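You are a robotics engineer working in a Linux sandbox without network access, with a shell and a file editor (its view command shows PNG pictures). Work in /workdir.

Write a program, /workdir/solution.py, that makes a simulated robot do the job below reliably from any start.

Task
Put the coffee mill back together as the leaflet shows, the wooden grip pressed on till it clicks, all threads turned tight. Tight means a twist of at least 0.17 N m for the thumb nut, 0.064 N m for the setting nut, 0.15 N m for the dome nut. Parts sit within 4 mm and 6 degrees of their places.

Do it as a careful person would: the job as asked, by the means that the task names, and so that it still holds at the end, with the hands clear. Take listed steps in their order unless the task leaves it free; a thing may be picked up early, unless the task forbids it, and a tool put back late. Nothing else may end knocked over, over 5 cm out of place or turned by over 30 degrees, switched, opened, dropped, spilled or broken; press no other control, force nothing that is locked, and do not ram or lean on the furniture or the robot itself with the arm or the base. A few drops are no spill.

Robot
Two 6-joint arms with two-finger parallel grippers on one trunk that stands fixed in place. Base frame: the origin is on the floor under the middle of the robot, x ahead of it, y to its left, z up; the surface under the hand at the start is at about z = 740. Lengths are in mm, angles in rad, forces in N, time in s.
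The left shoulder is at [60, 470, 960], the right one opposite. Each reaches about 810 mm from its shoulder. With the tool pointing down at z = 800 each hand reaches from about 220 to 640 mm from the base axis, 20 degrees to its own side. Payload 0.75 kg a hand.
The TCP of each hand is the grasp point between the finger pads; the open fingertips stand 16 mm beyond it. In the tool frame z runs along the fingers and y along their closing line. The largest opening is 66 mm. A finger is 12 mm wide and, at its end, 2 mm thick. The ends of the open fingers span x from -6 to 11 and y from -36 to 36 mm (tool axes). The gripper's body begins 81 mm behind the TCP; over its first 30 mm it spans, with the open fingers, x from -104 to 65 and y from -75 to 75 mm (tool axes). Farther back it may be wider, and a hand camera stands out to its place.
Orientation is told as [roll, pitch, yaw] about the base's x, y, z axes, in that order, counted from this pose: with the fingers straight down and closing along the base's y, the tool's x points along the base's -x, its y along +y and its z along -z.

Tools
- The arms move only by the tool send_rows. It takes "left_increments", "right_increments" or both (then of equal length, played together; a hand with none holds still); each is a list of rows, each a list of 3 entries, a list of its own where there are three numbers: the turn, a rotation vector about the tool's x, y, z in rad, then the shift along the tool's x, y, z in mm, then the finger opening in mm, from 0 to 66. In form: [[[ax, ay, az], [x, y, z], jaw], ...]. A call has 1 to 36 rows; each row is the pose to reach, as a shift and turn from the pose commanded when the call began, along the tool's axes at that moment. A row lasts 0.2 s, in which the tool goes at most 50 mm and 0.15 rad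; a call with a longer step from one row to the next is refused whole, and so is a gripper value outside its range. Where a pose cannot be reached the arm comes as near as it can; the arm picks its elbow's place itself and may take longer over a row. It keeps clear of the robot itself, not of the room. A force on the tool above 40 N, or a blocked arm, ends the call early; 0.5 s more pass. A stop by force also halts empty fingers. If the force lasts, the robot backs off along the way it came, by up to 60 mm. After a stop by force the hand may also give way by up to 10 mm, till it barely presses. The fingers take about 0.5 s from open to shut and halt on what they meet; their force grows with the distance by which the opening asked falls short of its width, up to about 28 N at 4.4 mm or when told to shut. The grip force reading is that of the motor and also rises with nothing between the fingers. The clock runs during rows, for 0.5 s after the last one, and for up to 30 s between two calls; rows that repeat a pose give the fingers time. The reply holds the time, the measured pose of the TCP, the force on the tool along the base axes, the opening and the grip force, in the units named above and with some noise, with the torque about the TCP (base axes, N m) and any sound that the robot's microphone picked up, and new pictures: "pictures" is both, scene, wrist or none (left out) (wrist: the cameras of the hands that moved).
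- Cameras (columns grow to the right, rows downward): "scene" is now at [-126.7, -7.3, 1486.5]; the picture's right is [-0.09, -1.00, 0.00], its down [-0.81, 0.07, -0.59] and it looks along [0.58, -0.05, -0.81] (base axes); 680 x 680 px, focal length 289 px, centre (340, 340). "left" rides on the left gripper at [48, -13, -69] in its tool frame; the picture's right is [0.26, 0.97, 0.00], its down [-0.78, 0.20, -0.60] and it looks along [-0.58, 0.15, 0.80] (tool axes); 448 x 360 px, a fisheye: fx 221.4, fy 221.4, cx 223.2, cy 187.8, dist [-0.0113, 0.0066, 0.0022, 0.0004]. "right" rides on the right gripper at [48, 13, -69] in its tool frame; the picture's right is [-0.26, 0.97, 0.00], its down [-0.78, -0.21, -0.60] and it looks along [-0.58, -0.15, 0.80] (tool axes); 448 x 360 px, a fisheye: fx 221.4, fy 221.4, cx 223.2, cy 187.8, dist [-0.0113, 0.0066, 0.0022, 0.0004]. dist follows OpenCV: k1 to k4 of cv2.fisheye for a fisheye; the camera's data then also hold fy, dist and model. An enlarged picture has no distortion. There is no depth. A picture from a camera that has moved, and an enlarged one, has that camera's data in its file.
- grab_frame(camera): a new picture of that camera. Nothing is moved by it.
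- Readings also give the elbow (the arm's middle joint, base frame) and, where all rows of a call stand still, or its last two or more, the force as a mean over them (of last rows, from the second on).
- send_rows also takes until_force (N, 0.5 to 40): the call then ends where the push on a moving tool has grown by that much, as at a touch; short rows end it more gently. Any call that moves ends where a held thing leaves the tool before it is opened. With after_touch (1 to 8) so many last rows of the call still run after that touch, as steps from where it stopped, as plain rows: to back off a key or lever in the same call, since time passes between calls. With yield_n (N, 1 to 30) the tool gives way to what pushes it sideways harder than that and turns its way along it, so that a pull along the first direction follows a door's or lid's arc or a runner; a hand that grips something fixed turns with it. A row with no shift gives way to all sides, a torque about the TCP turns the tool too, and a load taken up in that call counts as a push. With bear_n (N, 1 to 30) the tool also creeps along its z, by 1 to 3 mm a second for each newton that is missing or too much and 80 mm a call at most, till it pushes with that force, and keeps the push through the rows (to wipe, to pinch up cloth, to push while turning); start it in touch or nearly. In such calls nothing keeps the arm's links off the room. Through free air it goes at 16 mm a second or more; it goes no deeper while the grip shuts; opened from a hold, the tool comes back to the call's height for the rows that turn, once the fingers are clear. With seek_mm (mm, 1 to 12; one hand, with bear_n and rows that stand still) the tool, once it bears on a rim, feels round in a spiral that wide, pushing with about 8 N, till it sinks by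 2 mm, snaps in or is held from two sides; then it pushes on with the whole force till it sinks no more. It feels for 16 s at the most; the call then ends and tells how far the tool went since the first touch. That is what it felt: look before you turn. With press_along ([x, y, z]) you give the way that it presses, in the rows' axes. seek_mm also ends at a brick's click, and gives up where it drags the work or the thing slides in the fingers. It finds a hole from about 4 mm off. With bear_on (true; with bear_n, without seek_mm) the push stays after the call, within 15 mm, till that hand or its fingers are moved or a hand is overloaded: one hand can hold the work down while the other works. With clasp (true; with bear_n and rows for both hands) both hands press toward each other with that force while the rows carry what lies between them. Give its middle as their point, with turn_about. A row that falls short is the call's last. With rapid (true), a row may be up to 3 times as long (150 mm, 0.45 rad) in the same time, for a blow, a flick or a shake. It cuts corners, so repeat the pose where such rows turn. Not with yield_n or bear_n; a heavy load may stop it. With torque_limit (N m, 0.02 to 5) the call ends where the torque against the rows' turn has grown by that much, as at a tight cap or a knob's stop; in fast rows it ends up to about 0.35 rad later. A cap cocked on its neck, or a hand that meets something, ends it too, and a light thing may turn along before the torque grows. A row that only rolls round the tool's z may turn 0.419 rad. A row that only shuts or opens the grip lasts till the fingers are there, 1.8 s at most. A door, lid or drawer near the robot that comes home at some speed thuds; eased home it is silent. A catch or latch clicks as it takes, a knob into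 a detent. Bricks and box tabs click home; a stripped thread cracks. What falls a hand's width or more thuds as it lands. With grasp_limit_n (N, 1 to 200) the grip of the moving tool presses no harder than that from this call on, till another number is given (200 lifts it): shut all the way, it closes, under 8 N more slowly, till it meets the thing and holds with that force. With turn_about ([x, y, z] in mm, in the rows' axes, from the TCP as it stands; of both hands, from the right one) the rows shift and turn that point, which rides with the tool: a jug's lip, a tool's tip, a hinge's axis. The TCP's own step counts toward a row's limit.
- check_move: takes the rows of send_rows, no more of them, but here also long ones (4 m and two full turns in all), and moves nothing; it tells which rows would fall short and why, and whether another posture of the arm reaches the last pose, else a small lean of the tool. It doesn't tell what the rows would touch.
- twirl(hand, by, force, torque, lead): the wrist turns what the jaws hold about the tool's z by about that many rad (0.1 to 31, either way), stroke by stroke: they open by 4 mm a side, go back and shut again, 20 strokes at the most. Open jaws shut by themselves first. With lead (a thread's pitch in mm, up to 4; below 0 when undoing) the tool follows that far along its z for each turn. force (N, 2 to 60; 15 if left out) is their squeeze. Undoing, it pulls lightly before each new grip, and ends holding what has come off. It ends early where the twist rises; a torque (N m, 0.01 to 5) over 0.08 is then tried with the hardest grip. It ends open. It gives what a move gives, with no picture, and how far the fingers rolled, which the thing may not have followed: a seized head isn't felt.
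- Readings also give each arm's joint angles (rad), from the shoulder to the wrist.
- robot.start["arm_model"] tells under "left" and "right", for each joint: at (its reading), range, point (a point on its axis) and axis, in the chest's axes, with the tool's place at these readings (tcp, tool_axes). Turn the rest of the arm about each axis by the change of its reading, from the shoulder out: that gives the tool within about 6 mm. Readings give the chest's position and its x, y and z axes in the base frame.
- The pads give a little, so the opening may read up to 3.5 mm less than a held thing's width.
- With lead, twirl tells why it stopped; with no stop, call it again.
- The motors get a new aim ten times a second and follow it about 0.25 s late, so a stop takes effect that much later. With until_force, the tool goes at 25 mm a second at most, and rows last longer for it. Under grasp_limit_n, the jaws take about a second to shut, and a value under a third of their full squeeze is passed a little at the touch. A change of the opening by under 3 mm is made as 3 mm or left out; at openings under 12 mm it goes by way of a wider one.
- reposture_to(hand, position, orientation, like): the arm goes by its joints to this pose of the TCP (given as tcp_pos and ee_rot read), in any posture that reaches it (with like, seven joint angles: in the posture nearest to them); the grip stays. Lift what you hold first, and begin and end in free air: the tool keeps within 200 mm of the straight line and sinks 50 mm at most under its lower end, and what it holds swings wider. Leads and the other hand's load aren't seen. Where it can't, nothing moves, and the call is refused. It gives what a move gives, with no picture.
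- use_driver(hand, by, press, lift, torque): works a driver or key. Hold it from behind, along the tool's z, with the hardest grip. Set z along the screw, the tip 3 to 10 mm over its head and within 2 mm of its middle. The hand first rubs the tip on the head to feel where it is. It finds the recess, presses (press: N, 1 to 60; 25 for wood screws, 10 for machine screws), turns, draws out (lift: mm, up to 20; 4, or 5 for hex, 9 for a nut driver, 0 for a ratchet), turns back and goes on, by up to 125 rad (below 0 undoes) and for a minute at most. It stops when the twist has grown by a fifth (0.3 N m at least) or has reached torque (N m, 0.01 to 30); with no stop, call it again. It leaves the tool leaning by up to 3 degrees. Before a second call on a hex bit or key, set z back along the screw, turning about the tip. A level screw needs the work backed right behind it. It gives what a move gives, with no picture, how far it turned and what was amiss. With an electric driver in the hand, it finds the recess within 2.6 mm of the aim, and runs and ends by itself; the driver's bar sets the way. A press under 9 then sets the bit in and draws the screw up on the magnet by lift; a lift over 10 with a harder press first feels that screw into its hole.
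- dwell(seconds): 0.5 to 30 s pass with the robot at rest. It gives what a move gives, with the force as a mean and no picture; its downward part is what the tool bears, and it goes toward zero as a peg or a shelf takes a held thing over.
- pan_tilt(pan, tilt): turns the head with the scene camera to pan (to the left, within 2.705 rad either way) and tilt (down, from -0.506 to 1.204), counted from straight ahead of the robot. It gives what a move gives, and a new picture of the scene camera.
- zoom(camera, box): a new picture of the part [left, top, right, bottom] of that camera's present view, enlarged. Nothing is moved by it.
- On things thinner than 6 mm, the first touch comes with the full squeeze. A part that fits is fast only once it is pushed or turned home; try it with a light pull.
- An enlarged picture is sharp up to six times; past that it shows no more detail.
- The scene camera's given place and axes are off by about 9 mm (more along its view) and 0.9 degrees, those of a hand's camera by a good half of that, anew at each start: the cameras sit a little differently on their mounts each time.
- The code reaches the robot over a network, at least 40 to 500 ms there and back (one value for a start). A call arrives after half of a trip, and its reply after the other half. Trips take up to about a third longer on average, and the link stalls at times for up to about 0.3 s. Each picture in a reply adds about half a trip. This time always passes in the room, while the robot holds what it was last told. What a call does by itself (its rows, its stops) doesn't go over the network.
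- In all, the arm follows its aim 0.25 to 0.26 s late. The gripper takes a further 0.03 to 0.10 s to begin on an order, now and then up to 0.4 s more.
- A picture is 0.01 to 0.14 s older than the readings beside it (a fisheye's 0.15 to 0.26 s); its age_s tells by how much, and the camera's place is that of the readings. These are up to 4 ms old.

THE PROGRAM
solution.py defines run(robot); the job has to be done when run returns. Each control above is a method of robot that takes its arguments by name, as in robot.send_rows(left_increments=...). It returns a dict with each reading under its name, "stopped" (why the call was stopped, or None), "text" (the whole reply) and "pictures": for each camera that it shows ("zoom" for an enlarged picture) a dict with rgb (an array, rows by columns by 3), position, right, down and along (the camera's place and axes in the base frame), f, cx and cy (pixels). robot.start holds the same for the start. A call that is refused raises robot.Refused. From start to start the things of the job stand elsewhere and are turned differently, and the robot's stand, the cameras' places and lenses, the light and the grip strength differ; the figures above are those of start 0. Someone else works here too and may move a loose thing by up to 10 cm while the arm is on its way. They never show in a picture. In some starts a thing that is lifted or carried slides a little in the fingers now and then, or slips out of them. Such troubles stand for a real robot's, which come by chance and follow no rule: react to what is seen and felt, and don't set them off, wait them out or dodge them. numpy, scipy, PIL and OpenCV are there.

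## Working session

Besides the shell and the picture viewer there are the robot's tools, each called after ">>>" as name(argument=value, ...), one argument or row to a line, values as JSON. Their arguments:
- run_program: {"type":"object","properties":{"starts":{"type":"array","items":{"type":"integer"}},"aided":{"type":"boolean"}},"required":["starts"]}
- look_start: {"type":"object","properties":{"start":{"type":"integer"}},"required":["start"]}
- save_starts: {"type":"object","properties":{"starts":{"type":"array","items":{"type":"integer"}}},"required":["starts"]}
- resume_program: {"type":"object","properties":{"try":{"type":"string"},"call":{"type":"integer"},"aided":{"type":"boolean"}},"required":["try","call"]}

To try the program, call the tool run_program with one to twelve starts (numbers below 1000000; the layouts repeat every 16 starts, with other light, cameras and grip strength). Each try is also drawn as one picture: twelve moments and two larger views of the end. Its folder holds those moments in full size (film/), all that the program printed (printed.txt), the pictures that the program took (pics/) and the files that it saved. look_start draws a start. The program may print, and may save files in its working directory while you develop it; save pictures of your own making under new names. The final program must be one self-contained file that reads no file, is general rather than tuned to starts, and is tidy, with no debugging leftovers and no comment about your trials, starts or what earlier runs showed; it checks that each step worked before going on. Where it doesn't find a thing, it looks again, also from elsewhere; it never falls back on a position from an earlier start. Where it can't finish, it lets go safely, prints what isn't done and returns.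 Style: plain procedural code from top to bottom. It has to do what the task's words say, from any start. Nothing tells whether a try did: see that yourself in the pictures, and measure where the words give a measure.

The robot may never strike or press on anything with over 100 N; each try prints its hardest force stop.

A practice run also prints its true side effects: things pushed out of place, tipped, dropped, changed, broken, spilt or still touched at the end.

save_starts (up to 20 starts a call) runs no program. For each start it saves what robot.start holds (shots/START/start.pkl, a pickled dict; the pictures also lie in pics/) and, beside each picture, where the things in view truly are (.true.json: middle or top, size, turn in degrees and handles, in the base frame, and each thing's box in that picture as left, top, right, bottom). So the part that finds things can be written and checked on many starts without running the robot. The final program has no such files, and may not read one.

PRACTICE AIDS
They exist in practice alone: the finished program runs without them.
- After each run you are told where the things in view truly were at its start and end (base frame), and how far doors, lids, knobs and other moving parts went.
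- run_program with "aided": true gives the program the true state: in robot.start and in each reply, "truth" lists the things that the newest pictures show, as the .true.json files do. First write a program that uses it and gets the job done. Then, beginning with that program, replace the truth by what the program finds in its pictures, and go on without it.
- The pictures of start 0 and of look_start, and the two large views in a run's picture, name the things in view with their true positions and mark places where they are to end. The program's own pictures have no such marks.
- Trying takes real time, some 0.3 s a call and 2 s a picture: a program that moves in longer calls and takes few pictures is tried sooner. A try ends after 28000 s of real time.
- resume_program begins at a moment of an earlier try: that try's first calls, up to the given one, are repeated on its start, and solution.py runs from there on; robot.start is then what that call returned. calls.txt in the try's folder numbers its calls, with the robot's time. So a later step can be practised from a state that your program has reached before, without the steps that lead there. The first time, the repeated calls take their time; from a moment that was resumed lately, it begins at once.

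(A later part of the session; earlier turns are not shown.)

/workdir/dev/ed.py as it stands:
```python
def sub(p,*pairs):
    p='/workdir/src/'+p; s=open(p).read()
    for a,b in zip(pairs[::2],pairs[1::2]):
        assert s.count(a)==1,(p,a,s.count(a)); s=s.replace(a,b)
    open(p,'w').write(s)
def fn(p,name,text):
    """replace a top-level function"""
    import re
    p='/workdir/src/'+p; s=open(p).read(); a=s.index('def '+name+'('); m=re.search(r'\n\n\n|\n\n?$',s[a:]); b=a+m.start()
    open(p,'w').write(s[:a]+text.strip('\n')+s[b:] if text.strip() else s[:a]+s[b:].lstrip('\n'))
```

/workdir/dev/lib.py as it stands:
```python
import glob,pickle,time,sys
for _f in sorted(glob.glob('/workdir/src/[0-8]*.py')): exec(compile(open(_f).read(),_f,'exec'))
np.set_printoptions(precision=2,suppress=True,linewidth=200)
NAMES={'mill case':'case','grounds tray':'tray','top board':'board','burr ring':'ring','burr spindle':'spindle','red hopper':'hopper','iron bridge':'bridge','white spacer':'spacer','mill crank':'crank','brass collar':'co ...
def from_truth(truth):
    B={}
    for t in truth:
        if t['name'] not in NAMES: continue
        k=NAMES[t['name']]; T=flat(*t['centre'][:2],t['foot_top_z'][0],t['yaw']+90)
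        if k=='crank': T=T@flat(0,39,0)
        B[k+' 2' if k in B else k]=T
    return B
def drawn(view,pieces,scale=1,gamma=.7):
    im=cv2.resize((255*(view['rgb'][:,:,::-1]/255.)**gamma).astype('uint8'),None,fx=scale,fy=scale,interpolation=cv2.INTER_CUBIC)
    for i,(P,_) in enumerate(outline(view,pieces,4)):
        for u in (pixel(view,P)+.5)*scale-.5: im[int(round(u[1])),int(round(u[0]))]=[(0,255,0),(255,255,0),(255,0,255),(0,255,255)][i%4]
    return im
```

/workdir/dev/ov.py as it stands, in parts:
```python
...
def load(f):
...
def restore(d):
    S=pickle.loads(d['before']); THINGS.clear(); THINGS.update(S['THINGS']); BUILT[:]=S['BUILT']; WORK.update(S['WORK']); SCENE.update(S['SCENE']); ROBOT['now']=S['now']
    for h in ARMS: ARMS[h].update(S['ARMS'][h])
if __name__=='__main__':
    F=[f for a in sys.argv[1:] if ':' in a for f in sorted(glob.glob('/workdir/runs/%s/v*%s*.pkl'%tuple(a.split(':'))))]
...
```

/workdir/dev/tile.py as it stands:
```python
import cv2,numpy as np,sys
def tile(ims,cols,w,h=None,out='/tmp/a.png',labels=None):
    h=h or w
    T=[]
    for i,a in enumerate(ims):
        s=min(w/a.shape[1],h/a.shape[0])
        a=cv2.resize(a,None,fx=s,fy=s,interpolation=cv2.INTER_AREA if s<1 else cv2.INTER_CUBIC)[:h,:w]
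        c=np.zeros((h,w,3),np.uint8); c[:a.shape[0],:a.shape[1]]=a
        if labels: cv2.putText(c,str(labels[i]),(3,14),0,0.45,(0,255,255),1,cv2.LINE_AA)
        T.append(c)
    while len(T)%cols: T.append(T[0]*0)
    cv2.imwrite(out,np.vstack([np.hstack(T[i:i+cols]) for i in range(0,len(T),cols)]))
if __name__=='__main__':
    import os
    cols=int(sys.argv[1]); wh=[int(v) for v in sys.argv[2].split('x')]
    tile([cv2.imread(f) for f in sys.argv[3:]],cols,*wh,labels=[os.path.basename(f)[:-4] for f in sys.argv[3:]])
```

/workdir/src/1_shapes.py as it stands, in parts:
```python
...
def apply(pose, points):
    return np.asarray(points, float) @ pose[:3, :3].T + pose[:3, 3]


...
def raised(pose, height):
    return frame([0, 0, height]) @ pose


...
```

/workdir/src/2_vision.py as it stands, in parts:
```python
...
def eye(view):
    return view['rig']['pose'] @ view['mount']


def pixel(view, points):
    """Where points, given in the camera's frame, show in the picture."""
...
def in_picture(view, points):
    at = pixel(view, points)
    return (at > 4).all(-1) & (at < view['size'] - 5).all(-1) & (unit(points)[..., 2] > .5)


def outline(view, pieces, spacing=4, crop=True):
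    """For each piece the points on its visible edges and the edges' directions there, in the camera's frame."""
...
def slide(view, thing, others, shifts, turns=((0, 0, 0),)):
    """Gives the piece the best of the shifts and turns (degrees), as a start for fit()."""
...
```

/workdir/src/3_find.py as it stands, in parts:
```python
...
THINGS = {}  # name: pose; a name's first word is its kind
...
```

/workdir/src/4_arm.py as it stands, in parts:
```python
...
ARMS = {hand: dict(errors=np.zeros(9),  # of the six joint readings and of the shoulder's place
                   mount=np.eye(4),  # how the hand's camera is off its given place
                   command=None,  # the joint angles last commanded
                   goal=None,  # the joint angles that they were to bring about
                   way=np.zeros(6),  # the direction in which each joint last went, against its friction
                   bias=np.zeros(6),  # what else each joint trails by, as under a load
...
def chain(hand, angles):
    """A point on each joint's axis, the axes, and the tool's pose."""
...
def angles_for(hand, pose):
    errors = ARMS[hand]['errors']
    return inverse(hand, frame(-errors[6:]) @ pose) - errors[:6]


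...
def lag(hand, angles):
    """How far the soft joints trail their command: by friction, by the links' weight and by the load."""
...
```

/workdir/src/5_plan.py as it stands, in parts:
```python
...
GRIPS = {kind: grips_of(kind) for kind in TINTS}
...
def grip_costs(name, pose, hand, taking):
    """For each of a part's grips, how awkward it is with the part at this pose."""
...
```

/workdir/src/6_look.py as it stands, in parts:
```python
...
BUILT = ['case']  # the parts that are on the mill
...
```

```bash
cd /workdir; tail -5 runs/044_start9/log.txt | cut -c1-170; echo; sed -n '/step 9/,$p' runs/044_start4/log.txt | grep -v -E '^     [xyF] |\. (spindle|bridge)' | cut -c1-150 | head -24; echo; sed -n '/step 9/,$p' runs/044_start0/log.txt | grep -E 'grip_nut|turn |NEWS' | cut -c1-130 | sed 's/^\[[0-9]* [0-9]*s\]//' | paste - - | cut -c1-200; python3 dev/ov.py 044_start9:0114 $(ls runs/044_start4/v*load_thumb* | head -2 | sed 's/.*v0/044_start4:0/; s/_load.*//') $(ls runs/044_start4/v*mill* | tail -1 | sed 's/.*v0/044_start4:0/; s/_mill.*//') 044_start0:load_hopper $(ls runs/044_start0/v*mill* | tail -1 | sed 's/.*v0/044_start0:0/; s/_mill.*//')
```

```text
[110 201s] take left board [633.8 165.6 765.6] az10/t24 miss [ 3.5  1.   6.1 -0.1  0.2  0.1] w 39.9
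[113 210s] load 0.62/117 [-2.6 -0.1 -6.2  0.5 -5.5 -0.4] board [262.1  -2.6 919.6] y-90 ERR[ 0.1  2.7 -0.7] dy0.9 t5.3/1
[114 210s] MISHAP the mill is not where it was
[114 210s] mill [0. 0. 0. 0. 0. 0.] 0.0
[114 210s]    . case [263.3  27.1 739.1] y90 ERR[ 1.3 -1.9 -1. ] dy-0.2 t0.0/0

[364 585s] ======== step 9 first thumb nut cpu 15
[367 596s] locate left True 0.81/206 moved [-0.4 -0.2  1.3] thumb [546.6 229.8 741.3] y-7 ERR[ 1.6 -2.2  1.8] dy0.2 t0.0/0
[370 602s] take left thumb [548.  230.2 758.7] az-22/t0 miss [-1.1  0.9  1.1  0.  -0.2 -0.1] w 23.9
[373 610s] load 0.75/227 [-0.1 -0.9 -1.2  1.2 -0.   0.3] thumb [325.7 -12.  916.8] y-29 ERR[-0.2 -0.8  0.2] dy-0.3 t1.3/1
[374 610s] mill [-1.1  0.4  0.4  0.3  0.1 -0.2] cas 0.12/11 boa 0.95/111 tra 0.00/0 rin 0.91/89 spi 0.61/52 hop 0.95/163 bri 0.91/186
[374 610s]    . case [262.6  -1.5 740.7] y91 ERR[-0.7 -2.3  0.6] dy-1.4 t0.3/0
[391 629s] glide False 4 
     z [ 7.8  7.6  5.5  4.4  4.2  3.3  1.9  0.6 -0.  -0.  -0.1 -0.1 -0.1 -0.2] 
[395 634s] load 0.75/225 [-0.3  0.2 -0.3 -0.8  0.6 -0.2] thumb [323.4 -10.6 915.7] y-29 ERR[ 0.3 -0.7  1.2] dy-1.0 t1.1/1
[396 634s] mill [ 0.3 -0.2 -0.2  0.  -0.   0. ] cas 0.12/12 boa 0.94/104 tra 0.00/0 rin 0.89/77 spi 0.55/60 hop 0.96/157 bri 0.90/192
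[396 634s]    . case [262.9  -1.7 740.5] y91 ERR[-0.4 -2.5  0.4] dy-1.4 t0.3/0
[414 653s] glide False 4 
     z [8.6 8.5 7.2 5.7 4.5 3.2 2.  1.  0.3 0.2 0.2 0.2 0.2 0.1] 
[418 659s] load 0.55/211 [-2.3  0.2  3.5 -0.5 -4.2  0.2] thumb [326.1 -13.7 915.7] y-29 ERR[ 2.7 -2.4 -2.9] dy-1.1 t4.6/0
[419 659s] mill [-0.2  0.3  0.1  0.   0.  -0.1] cas 0.06/11 boa 0.92/111 tra 0.00/0 rin 0.90/77 spi 0.61/56 hop 0.95/156 bri 0.90/189
[419 659s]    . case [262.7  -1.4 740.6] y91 ERR[-0.6 -1.1  0.5] dy-1.4 t0.3/0
[438 680s] glide False 4 
     z [ 6.   5.7  3.3  2.5  1.3 -0.1 -1.3 -2.9 -3.  -3.  -3.  -3.  -3.1 -3.1] 
[442 685s] load 0.75/233 [ 2.2 -0.5 -3.7 -0.   4.7 -0.4] thumb [321.   -8.9 919.6] y-29 ERR[ 0.4 -1.3  1. ] dy-0.6 t4.7/5
[443 685s] mill [ 0.  -0.4 -0.3 -0.   0.   0. ] cas 0.06/12 boa 0.94/98 tra 0.00/0 rin 0.92/93 spi 0.58/55 hop 0.96/163 bri 0.93/201
[443 685s]    . case [262.7  -1.8 740.3] y91 ERR[-0.5 -1.6  0.2] dy-1.4 t0.3/0
[461 705s] glide False 4 
     z [9.2 9.  7.5 6.2 5.  4.6 2.5 0.4 0.3 0.3 0.3 0.3 0.3 0.3] 
[465 710s] load 0.54/213 [-2.1  0.5  3.2 -0.2 -4.4 -0. ] thumb [325.  -13.2 911.1] y-29 ERR[ 2.6 -2.9 -2.5] dy0.0 t4.5/0

 grip_nut h=5.36 miss [ 1.1 -0.6  0.4 -0.  -0.2  0.5] w 24.0	 turn False q6 2.58 [ 1.4 -0.5 -0.9] Mz 0.07 Fz 0.3 w 24.0
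 grip_nut h=5.10 miss [ 1.2 -0.2  0.2 -0.   0.1 -0. ] w 24.0	 turn False q6 2.58 [ 0.7 -0.2 -0.6] Mz 0.08 Fz 0.8 w 24.0
 grip_nut h=4.43 miss [ 1.2 -0.2 -0.6 -0.2 -0.1  0.2] w 24.0	 turn False q6 2.59 [ 0.6  0.3 -0.7] Mz 0.1 Fz 0.5 w 24.0
 grip_nut h=3.62 miss [ 1.   0.5 -0.1  0.2  0.   0.2] w 24.0	 turn False q6 2.58 [-0.2 -0.1 -0.8] Mz 0.05 Fz 2.7 w 24.0
 grip_nut h=3.07 miss [ 0.6 -0.6 -0.5 -0.1 -0.   0.2] w 24.0	 turn False q6 2.58 [ 1.8  0.3 -0.8] Mz 0.07 Fz 1.7 w 24.0
 grip_nut h=2.29 miss [ 1.1 -0.1  0.  -0.1 -0.1 -0.2] w 24.0	 turn False q6 2.59 [ 0.6  0.2 -0.6] Mz 0.05 Fz 0.7 w 24.0
 grip_nut h=1.52 miss [ 0.8 -0.9 -0.  -0.2 -0.2  0.2] w 24.0	 turn False q6 2.58 [ 1.9  0.4 -0.7] Mz 0.08 Fz 1.8 w 24.0
 grip_nut h=0.73 miss [-0.1 -0.5  0.7 -0.1 -0.  -0. ] w 24.0	 turn False q6 2.58 [ 2.6  1.2 -0.9] Mz 0.06 Fz 2.1 w 23.5
 grip_nut h=0.03 miss [ 0.4  0.1 -0.3 -0.   0.1  0.1] w 24.0	 grip_nut h=6.71 miss [ 0.7  0.2 -0.8 -0.1 -0.   0. ] w 22.6
 turn False q6 2.58 [ 0.7  0.1 -0.6] Mz 0.05 Fz 0.0 w 22.3	 grip_nut h=5.05 miss [ 0.4 -0.2  0.4  0.1  0.  -0.1] w 22.3
 turn False q6 2.59 [ 1.   0.6 -0.6] Mz 0.07 Fz 0.9 w 22.3	 grip_nut h=4.51 miss [ 1.  -1.4  0.1 -0.1 -0.   0.1] w 22.3
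 turn False q6 2.58 [ 1.3  0.6 -0.6] Mz 0.05 Fz 1.3 w 22.3	 grip_nut h=3.82 miss [ 0.9 -1.2  0.7 -0.1  0.   0.1] w 22.3
 turn False q6 2.58 [ 1.4  0.1 -0.7] Mz 0.09 Fz -0.2 w 22.3	 grip_nut h=3.02 miss [ 1.4 -1.1  0.5 -0.1  0.1  0.2] w 22.6
 turn False q6 2.58 [ 1.2  0.5 -0.7] Mz 0.11 Fz -0.2 w 22.3	 grip_nut h=2.29 miss [0.  0.1 0.8 0.1 0.2 0.1] w 22.3
 turn False q6 2.59 [ 1.6  1.1 -0.7] Mz 0.05 Fz -0.6 w 22.3	 grip_nut h=1.84 miss [ 0.8 -0.9  0.5  0.1 -0.   0. ] w 22.3
 turn False q6 2.59 [ 0.7  1.2 -0.4] Mz 0.03 Fz 0.6 w 22.3	 grip_nut h=1.09 miss [ 0.4 -1.6  0.8 -0.1 -0.1  0.1] w 22.3
 turn False q6 2.59 [ 1.2  1.2 -0.6] Mz 0.11 Fz 2.3 w 22.3	 grip_nut h=0.42 miss [0.6 0.7 0.7 0.  0.1 0.2] w 22.3
(360, 448, 3) 6
```

View /tmp/a.png

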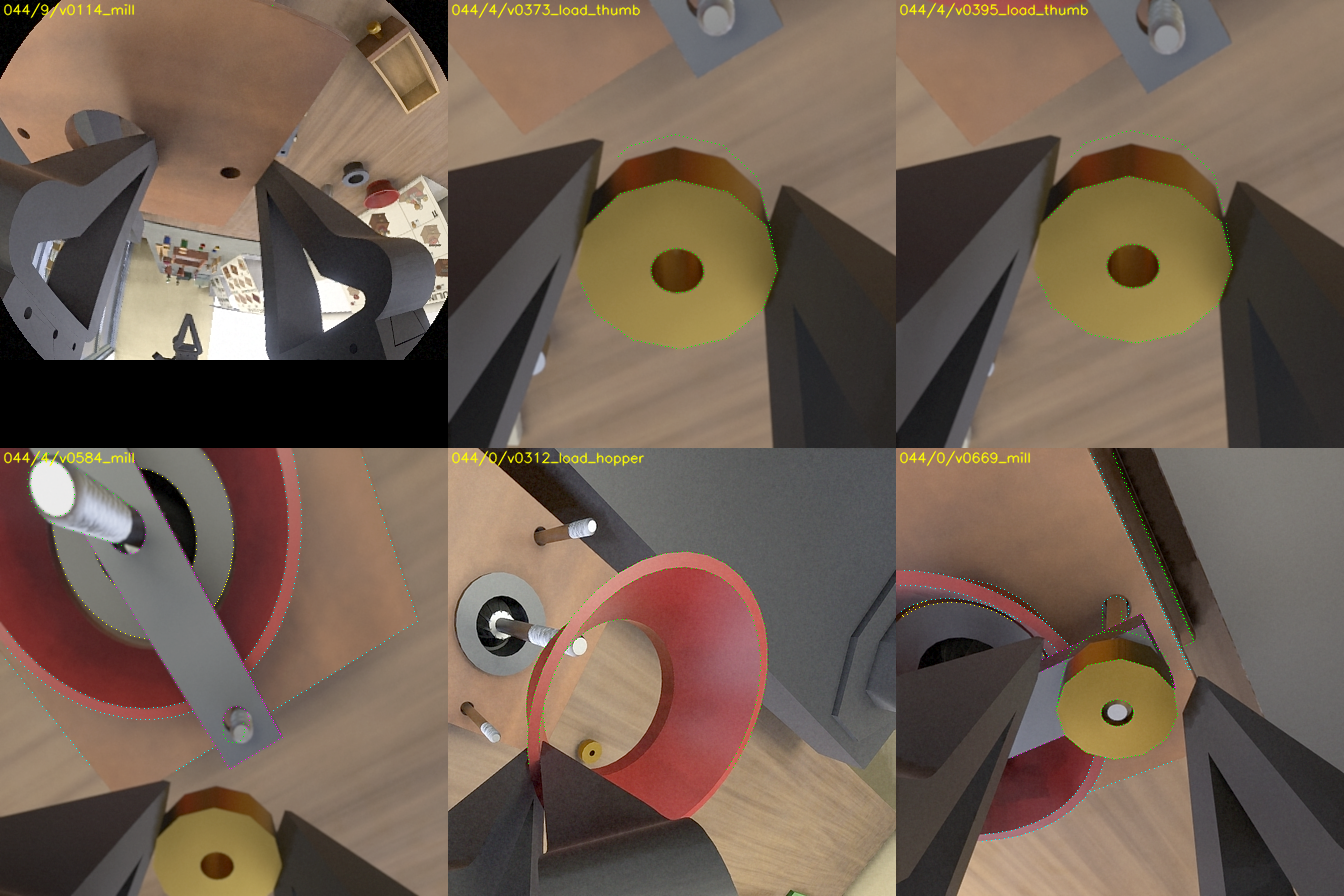

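```bash
cd /workdir && cat > dev/t4.py <<'E'
exec(open('/workdir/dev/ov.py').read().split("if __name__")[0])
ims=[];L=[]
def crop(v,P,X,r):
    c=apply(inv(eye(v)),X); u=pixel(v,c); h=r*v['f']/c[2]; s=8
    if not in_picture(v,c) or (u<h).any() or (u>448-h).any(): return
    im=cv2.resize((255*(v['rgb'][:,:,::-1]/255.)**.8).astype('uint8'),None,fx=s,fy=s,interpolation=cv2.INTER_CUBIC)
    for p,_ in outline(v,P,3):
        for w in (pixel(v,p)+.5)*s: cv2.circle(im,tuple(w.astype(int)),2,(0,255,0),-1)
    ims.append(im[int((u[1]-h)*s):int((u[1]+h)*s),int((u[0]-h)*s):int((u[0]+h)*s)]); return 1
for run in ['044_start0','044_start4']:
    F=sorted(glob.glob(f'/workdir/runs/{run}/v*'))
    for k,X in (('bridge',('spindle',[0,0,105])),('bridge',('case',[0,50,138])),('thumb',('spindle',[0,0,105])),('thumb',('case',[0,-50,138])),('ring',('case',[0,50,138]))):
        i=[i for i,f in enumerate(F) if 'load_'+k in f][0]; v,P,d=load(F[i+1]); restore(d)
        if crop(v,P,apply(P[BUILT.index(X[0])]['pose'],X[1]),11): L.append(run+k+X[0])
tile(ims,5,300,labels=L)
E
python3 dev/t4.py; python3 - <<'E'
import pickle,numpy as np
np.set_printoptions(precision=1,suppress=True)
L=pickle.load(open('/workdir/runs/044_start9/calls.pkl','rb'))
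for n,c,r in L:
    if 103<=n<=110 and 'cmd' in r: print(n,c,r['left_tcp_pos'],r['left_force'],r['left_width'],(r['cmd']-r['q'])*1000)
E
grep -E "locate.*board" runs/044_start9/log.txt | cut -c1-150; grep -E "errors left|  board" runs/044_start1/log.txt
```

```text
104 send_rows [341.8, 387.2, 1020.3] [0.4, 0.2, 0.2] 33.1 [ -5.1  -7.1 -14.4   3.9   1.4  -2.8]
105 send_rows [635.3, 162.5, 816.2] [0.9, -0.7, -0.5] 55.1 [ -2.  -27.6  -4.    1.8  -2.   -5. ]
107 send_rows [635.6, 161.9, 796.7] [8.1, -3.0, -1.1] 55.1 [ -1.  -30.1  -5.6   3.1  -2.   -0.4]
108 send_rows [634.9, 162.4, 773.8] [-4.7, 2.6, 0.1] 55.1 [ -1.  -22.9  -8.9   4.1  -8.4  -1.9]
109 send_rows [634.6, 162.3, 764.4] [5.5, -3.4, -1.0] 55.1 [ -1.9 -34.6  -8.7   2.7   1.6   0.8]
110 send_rows [633.8, 162.6, 764.4] [-0.1, 0.3, 0.1] 39.9 [ -1.7 -31.5 -14.5   3.2   1.8  -0.3]
[106 194s] locate left True 0.90/149 moved [ 1.4 -0.3  1.8] board [643.4 124.5 751.7] y10 ERR[0.4 1.5 1.4] dy-0.2 t0.0/0
[54 90s] errors left [-0.   0.1 -0.4 -0.2 -1.8  2.1] [-2.6 -0.2 -0.4] rms [0.7 0.6 1.1 2.  1.3 0.9] 6
[55 90s]    board [706.7 139.2 749.9] y25 ERR[ 4.7 -2.8 -0.4] dy-0.2 t0.0/0
```

View /tmp/a.png

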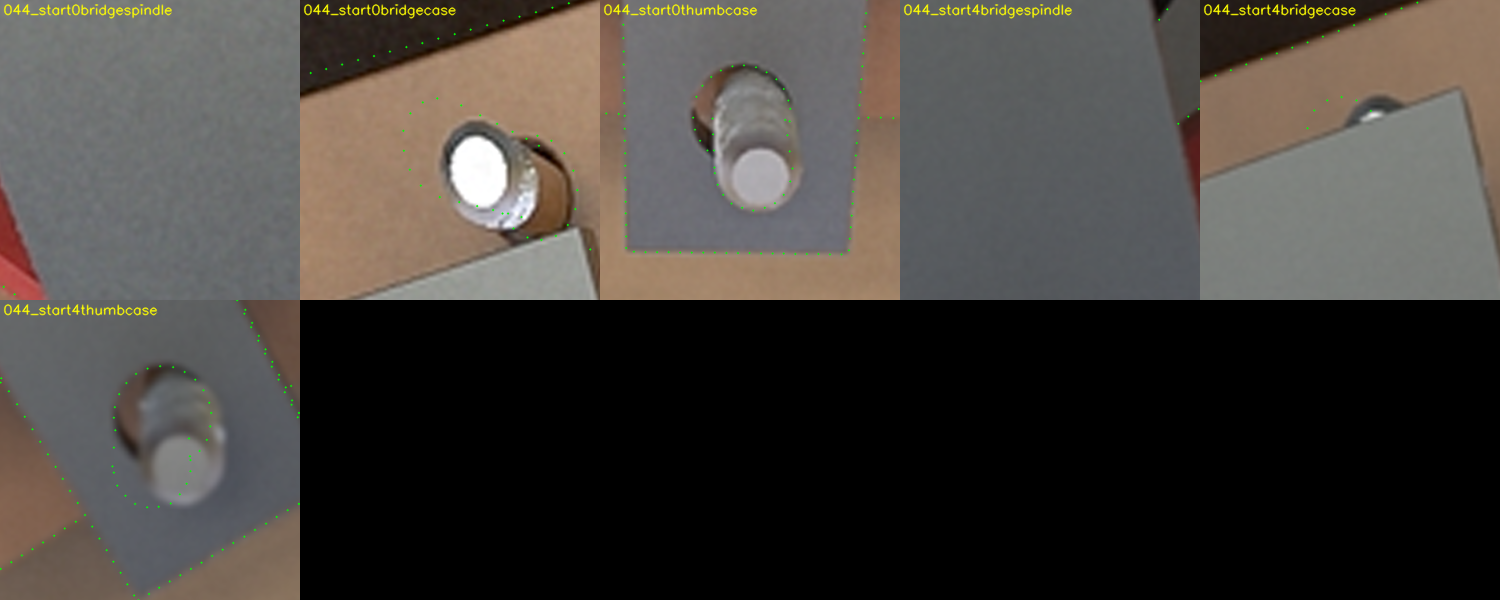

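```bash
cd /workdir
cat > dev/t3.py <<'E'
exec(open('/workdir/dev/ov.py').read().split("if __name__")[0])
restore(dict(before=open('/workdir/runs/044_start1/state2.pkl','rb').read()))
X=THINGS['board']
C=grip_costs('board',X,'left',True)
for (g,w,c),k in zip(GRIPS['board'],C):
    q=angles_for('left',X@g); q2=angles_for('left',raised(X@g,70)); t=-np.degrees(np.arcsin((X@g)[2,0]))
    if q[2]>.2: print(g[:2,3].round(),round(t),q,q2[2].round(2),k)
# stiffness
import pickle
A=[];B=[]
for run in('044_start0','044_start4'):
  for n,c,r in pickle.load(open(f'/workdir/runs/{run}/calls.pkl','rb')):
    if 'cmd' in r:
        h=r['hand']; P,Z,T=chain(h,r['q']); tau=(Z*(np.cross(T[:3,3]-P,r[h+'_force'])/1000+r[h+'_moment'])).sum(1)
        ARMS[h].update(way=np.zeros(6),bias=np.zeros(6)); A.append(-tau); B.append((r['cmd']-r['q']-lag(h,r['q']))*1000)
A=np.array(A);B=np.array(B)
for j in range(6): print(j,np.polyfit(A[:,j],B[:,j],1),1/np.polyfit(B[:,j],A[:,j],1)[0],np.corrcoef(A[:,j],B[:,j])[0,1].round(2),B[:,j].std().round(1))
E
python3 dev/t3.py
```

```text
[-41.   5.] 43 [-0.38  1.46  0.37 -0.67  0.88  1.06] 0.39 inf
[-41.   6.] 50 [-0.36  1.41  0.54 -0.93  0.77  1.31] 0.57 inf
[-41.   7.] 56 [-0.34  1.4   0.62 -1.16  0.73  1.54] 0.68 162.89331095528786
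[-41.   5.] -43 [-0.38  1.46  0.37 -0.67  0.88 -2.08] 0.39 inf
[-41.   6.] -50 [-0.36  1.41  0.54 -0.93  0.77 -1.83] 0.57 inf
0 [3.36 0.56] 33.826508046280935 0.32 3.3
1 [3.25 3.1 ] 11.262877591157448 0.54 9.0
2 [3.18 2.95] 12.50696471518729 0.5 7.3
3 [ 1.06 -0.54] 967.7551512220696 0.03 4.0
4 [ 1.04 -1.3 ] 60.80763371377226 0.13 4.8
5 [39.23  0.67] 334.00584339471067 0.34 5.2
```

```bash
cd /workdir; wc -l src/*.py; cat src/1_shapes.py
```

```text
  198 src/1_shapes.py
  207 src/2_vision.py
   95 src/3_find.py
  232 src/4_arm.py
  168 src/5_plan.py
  235 src/6_look.py
  103 src/7_handle.py
  237 src/8_job.py
  133 src/9_dev.py
 1608 total
"""Puts the coffee mill together as its leaflet shows.

The parts are found by fitting the edges of their shapes to the pictures. The same fits tell how the cameras sit and
how far the joints are off their readings. Lengths are in mm; a pose is a 4 x 4 matrix in the base frame.
"""
import cv2
import numpy as np
from numpy.linalg import inv, norm
from scipy import sparse
from scipy.optimize import least_squares
from scipy.spatial import ConvexHull, cKDTree
from scipy.spatial.transform import Rotation

TABLE = 740.0


# ---------------------------------------------------------------- poses

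def turn(vector):
    return cv2.Rodrigues(np.array(vector, float))[0]


def frame(place=(0, 0, 0), axes=np.eye(3)):
    pose = np.eye(4)
    pose[:3, :3] = axes
    pose[:3, 3] = place
    return pose


def flat(x=0, y=0, z=0, yaw=0):
    """A level pose; yaw is in degrees."""
    return frame([x, y, z], turn([0, 0, np.radians(yaw)]))


def apply(pose, points):
    return np.asarray(points, float) @ pose[:3, :3].T + pose[:3, 3]


def unit(vectors):
    return vectors / (norm(vectors, axis=-1, keepdims=True) + 1e-12)


def raised(pose, height):
    return frame([0, 0, height]) @ pose


def nudged(pose, change):
    """The pose shifted by change[:3] and turned about its own origin by change[3:], both along the base axes."""
    return frame(pose[:3, 3] + change[:3], turn(change[3:]) @ pose[:3, :3])


def change_to(goal, pose):
    return np.r_[goal[:3, 3] - pose[:3, 3], Rotation.from_matrix(goal[:3, :3] @ pose[:3, :3].T).as_rotvec()]


def yaw_of(pose):
    return np.degrees(np.arctan2(pose[1, 0], pose[0, 0]))


def tilt_of(pose):
    return np.degrees(np.arccos(np.clip(pose[2, 2], -1, 1)))


def aligned(pose, axis=(0, 0, 1)):
    """The pose turned the shortest way till its z lies along the axis."""
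    across = np.cross(pose[:3, 2], axis)
    return nudged(pose, np.r_[0, 0, 0, unit(across) * np.arctan2(norm(across), pose[:3, 2] @ axis)])


def grid(*ranges):
    return np.array(np.meshgrid(*ranges, indexing='ij'), float).reshape(len(ranges), -1).T


def span(reach, step):
    return np.arange(-int(reach / step), int(reach / step) + 1) * step


# ---------------------------------------------------------------- shapes

def lathe(profile, sides=32, at=(0, 0)):
    """Corners and triangles of the solid that a list of (radius, height) sweeps."""
    angles = 2 * np.pi * np.arange(sides) / sides
    corners = [(at[0] + r * np.cos(a), at[1] + r * np.sin(a), z) for r, z in profile for a in angles]
    faces = []
    for i in range(len(profile) - 1):
        for j in range(sides):
            a, b = i * sides + j, i * sides + (j + 1) % sides
            if profile[i][0]:
                faces.append((a, b, b + sides))
            if profile[i + 1][0]:
                faces.append((a, b + sides, a + sides))
    return np.array(corners), np.array(faces)


def hull(corners):
    corners = np.array(corners, float)
    shell = ConvexHull(corners)
    faces = shell.simplices.copy()
    a, b, c = corners[faces.T]
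    inward = (np.cross(b - a, c - a) * shell.equations[:, :3]).sum(1) < 0
    faces[inward] = faces[inward, ::-1]
    return corners, faces


def box(x0, x1, y0, y1, z0, z1):
    return hull(grid((x0, x1), (y0, y1), (z0, z1)))


def tube(outer, inner, height):
    return lathe([(inner, 0), (outer, 0), (outer, height), (inner, height), (inner, 0)])


def prism(radius, height, sides):
    return lathe([(0, 0), (radius, 0), (radius, height), (0, height)], sides)


def hole(radius, height, y=0):
    return lathe([(radius + .05, height + .02), (radius, height + .02), (radius, height - 1)], 32, (0, y))


def case_solids():
    solids = [box(-64.3, 64.3, -64.3, 64.3, .5, 8.3), box(-17.3, 17.3, -42.5, 42.5, 60.5, 66.9),
              box(-56.8, -48.9, -42.5, 42.5, 45.8, 83.9), box(48.9, 56.8, -42.5, 42.5, 8.7, 83.9)]
    for side in (-1, 1):
        solids += [box(-56.8, 56.8, side * 42.5, side * 56.8, 8.7, 83.9),
                   box(-56.8, 48.9, side * 30.2, side * 42.5, 8.7, 45.8),
                   lathe([(2.8, 83.9), (2.8, 142.3), (2, 143.3), (0, 143.3)], 12, (0, side * 50))]
    return solids


def tray_solids():
    corners, faces = lathe([(3, 45.5), (3, 54), (7.8, 55.5), (7.8, 59.6), (4, 62.6), (0, 62.6)], 16)
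    return [box(-45.5, -38.7, -28.7, 28.7, 0, 33.3), box(-38.7, 61.4, 24.6, 28.4, 0, 31.3),
            box(-38.7, 61.4, -28.4, -24.6, 0, 31.3), box(57.6, 61.4, -24.6, 24.6, 0, 31.3),
            box(-38.7, 57.6, -24.6, 24.6, 0, 3.7), (corners[:, ::-1] * [-1, 1, 1] + [0, 0, 17.7], faces)]


def mesh(solids, only_edges=None):
    """Joins solids, and lists the edges between faces that aren't in one plane."""
    starts = np.cumsum([0] + [len(corners) for corners, _ in solids])
    corners = np.vstack([corners for corners, _ in solids])
    faces = np.vstack([faces + start for (_, faces), start in zip(solids, starts)])
    a, b, c = corners[faces.T]
    normals = unit(np.cross(b - a, c - a))
    left_of = {(face[i], face[i - 2]): k for k, face in enumerate(faces.tolist()) for i in range(3)}
    edges = np.array([(i, j, k, left_of[j, i]) for (i, j), k in left_of.items()
                      if i < j and (j, i) in left_of and (not only_edges or (i, j) in only_edges)])
    bend = (normals[edges[:, 2]] * normals[edges[:, 3]]).sum(1)
    return dict(corners=corners, faces=faces, normals=normals, edges=edges[bend < .9999], sharp=bend[bend < .9999] < .6)


def fingertip(side):
    """The forked end of a finger, whose pad lies at y = 0 of the tool."""
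    inner = [(9, 0, 15.7), (-1.3, 0, 15.7), (-20.2, 5.2, -36), (-10, 5.2, -36), (1.5, 2, -4.6), (12.3, 5.2, -36),
             (25.4, 5.2, -36)]
    outer = [(9, 1.1, 15.7), (-1.3, 1.1, 15.7), (-20.7, 24.4, -36), (-10, 24.4, -36), (1.5, 9, -4.6),
             (12.3, 25.1, -36), (18.4, 25.1, -36)]
    faces = [(0, 4, 1), (1, 4, 3), (1, 3, 2), (0, 5, 4), (0, 6, 5)]
    faces += [(a + 7, c + 7, b + 7) for a, b, c in faces]
    for a in range(7):
        faces += [(a, (a + 1) % 7, (a + 1) % 7 + 7), (a, (a + 1) % 7 + 7, a + 7)]
    solid = np.array(inner + outer) * [1, side, 1], np.array(faces)[:, ::-side]
    return mesh([solid], [(0, 1), (1, 2), (3, 4), (4, 5), (0, 6), (7, 13), (8, 9), (7, 8)])


def finger_slices(sections, side=1):
    """Convex pieces of a finger, between cross sections given as (z, x from, x to, y from, y to)."""
    return [np.vstack([grid(s[1:3], s[3:], s[:1]) for s in pair]) * [1, side, 1]
            for pair in zip(sections, sections[1:])]


# Each part stands on z = 0 of its own frame. The case's front faces -x and its studs lie on the y axis.
SHAPES = {
    'case': mesh(case_solids()),
    'board': mesh([box(-62, 62, -62, 62, 0, 7.4), hole(20.9, 7.4), hole(3.9, 7.4, 50), hole(3.9, 7.4, -50)]),
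    'tray': mesh(tray_solids()),
    'hopper': mesh([lathe([(27.3, 0), (30.4, 0), (30.4, 7), (43.1, 31.7), (39.9, 31.7), (27.3, 7), (27.3, 0)], 48)]),
    'ring': mesh([lathe([(15.3, 0), (20.1, 0), (20.1, 19.7), (26, 19.7), (26, 24.7), (15.3, 24.7), (15.3, 0)], 40)]),
    'bridge': mesh([box(-9, 9, -61, 61, 0, 5.8), hole(4.5, 5.8), hole(3.75, 5.8, 50), hole(3.75, 5.8, -50)]),
    'crank': mesh([tube(9.6, 4.2, 13.8), box(-5.4, 5.4, -75, -8, 0, 5.3),
                   lathe([(0, 0), (7.9, 0), (7.9, 5.3), (3.2, 5.3), (3.2, 21), (0, 21)], 20, (0, -80.2))]),
    'spindle': mesh([lathe([(0, 0), (14, 0), (14, 7), (7.1, 28), (3.9, 28), (3.9, 111.7), (3, 113), (0, 113)], 24)]),
    'setting': mesh([prism(17, 9.9, 10), hole(4.3, 9.9)]),
    'thumb': mesh([prism(12.5, 12.9, 12), hole(3.3, 12.9)]),
    'dome': mesh([prism(12.6, 11, 8), lathe([(9.55, 11.02), (9.5, 11.02), (8.9, 13.9), (7.3, 16.4), (4.7, 18.2),
                                             (2.5, 19), (0, 19.3)], 24)]),
    'grip': mesh([lathe([(0, 0), (8.9, 0), (8.9, 20.9), (12.6, 21.9), (14.1, 23.2), (13.8, 31.7), (13, 33.5),
                         (11, 35.3), (0, 37)])]),
    'spacer': mesh([tube(8, 4.5, 11.9)]),
    'collar': mesh([tube(9, 4.4, 8)]),
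    'rest': mesh([box(-42.4, 42.4, 21, 29, 0, 9.5), box(-42.4, 42.4, -29, -21, 0, 9.5),
                  box(-5.8, 5.8, -21, 21, 0, 3.5)]),
}
FINGERTIPS = {side: fingertip(side) for side in (1, -1)}
FINGER_OUTLINE = [(17, -3, 11, -1, 3), (-27, -19, 24, 3, 23), (-50, -28, 35, 5, 31), (-80, -28, 32, 6, 33)]
FINGERS = {side: mesh([hull(piece) for piece in finger_slices(FINGER_OUTLINE, side)]) for side in (1, -1)}
```

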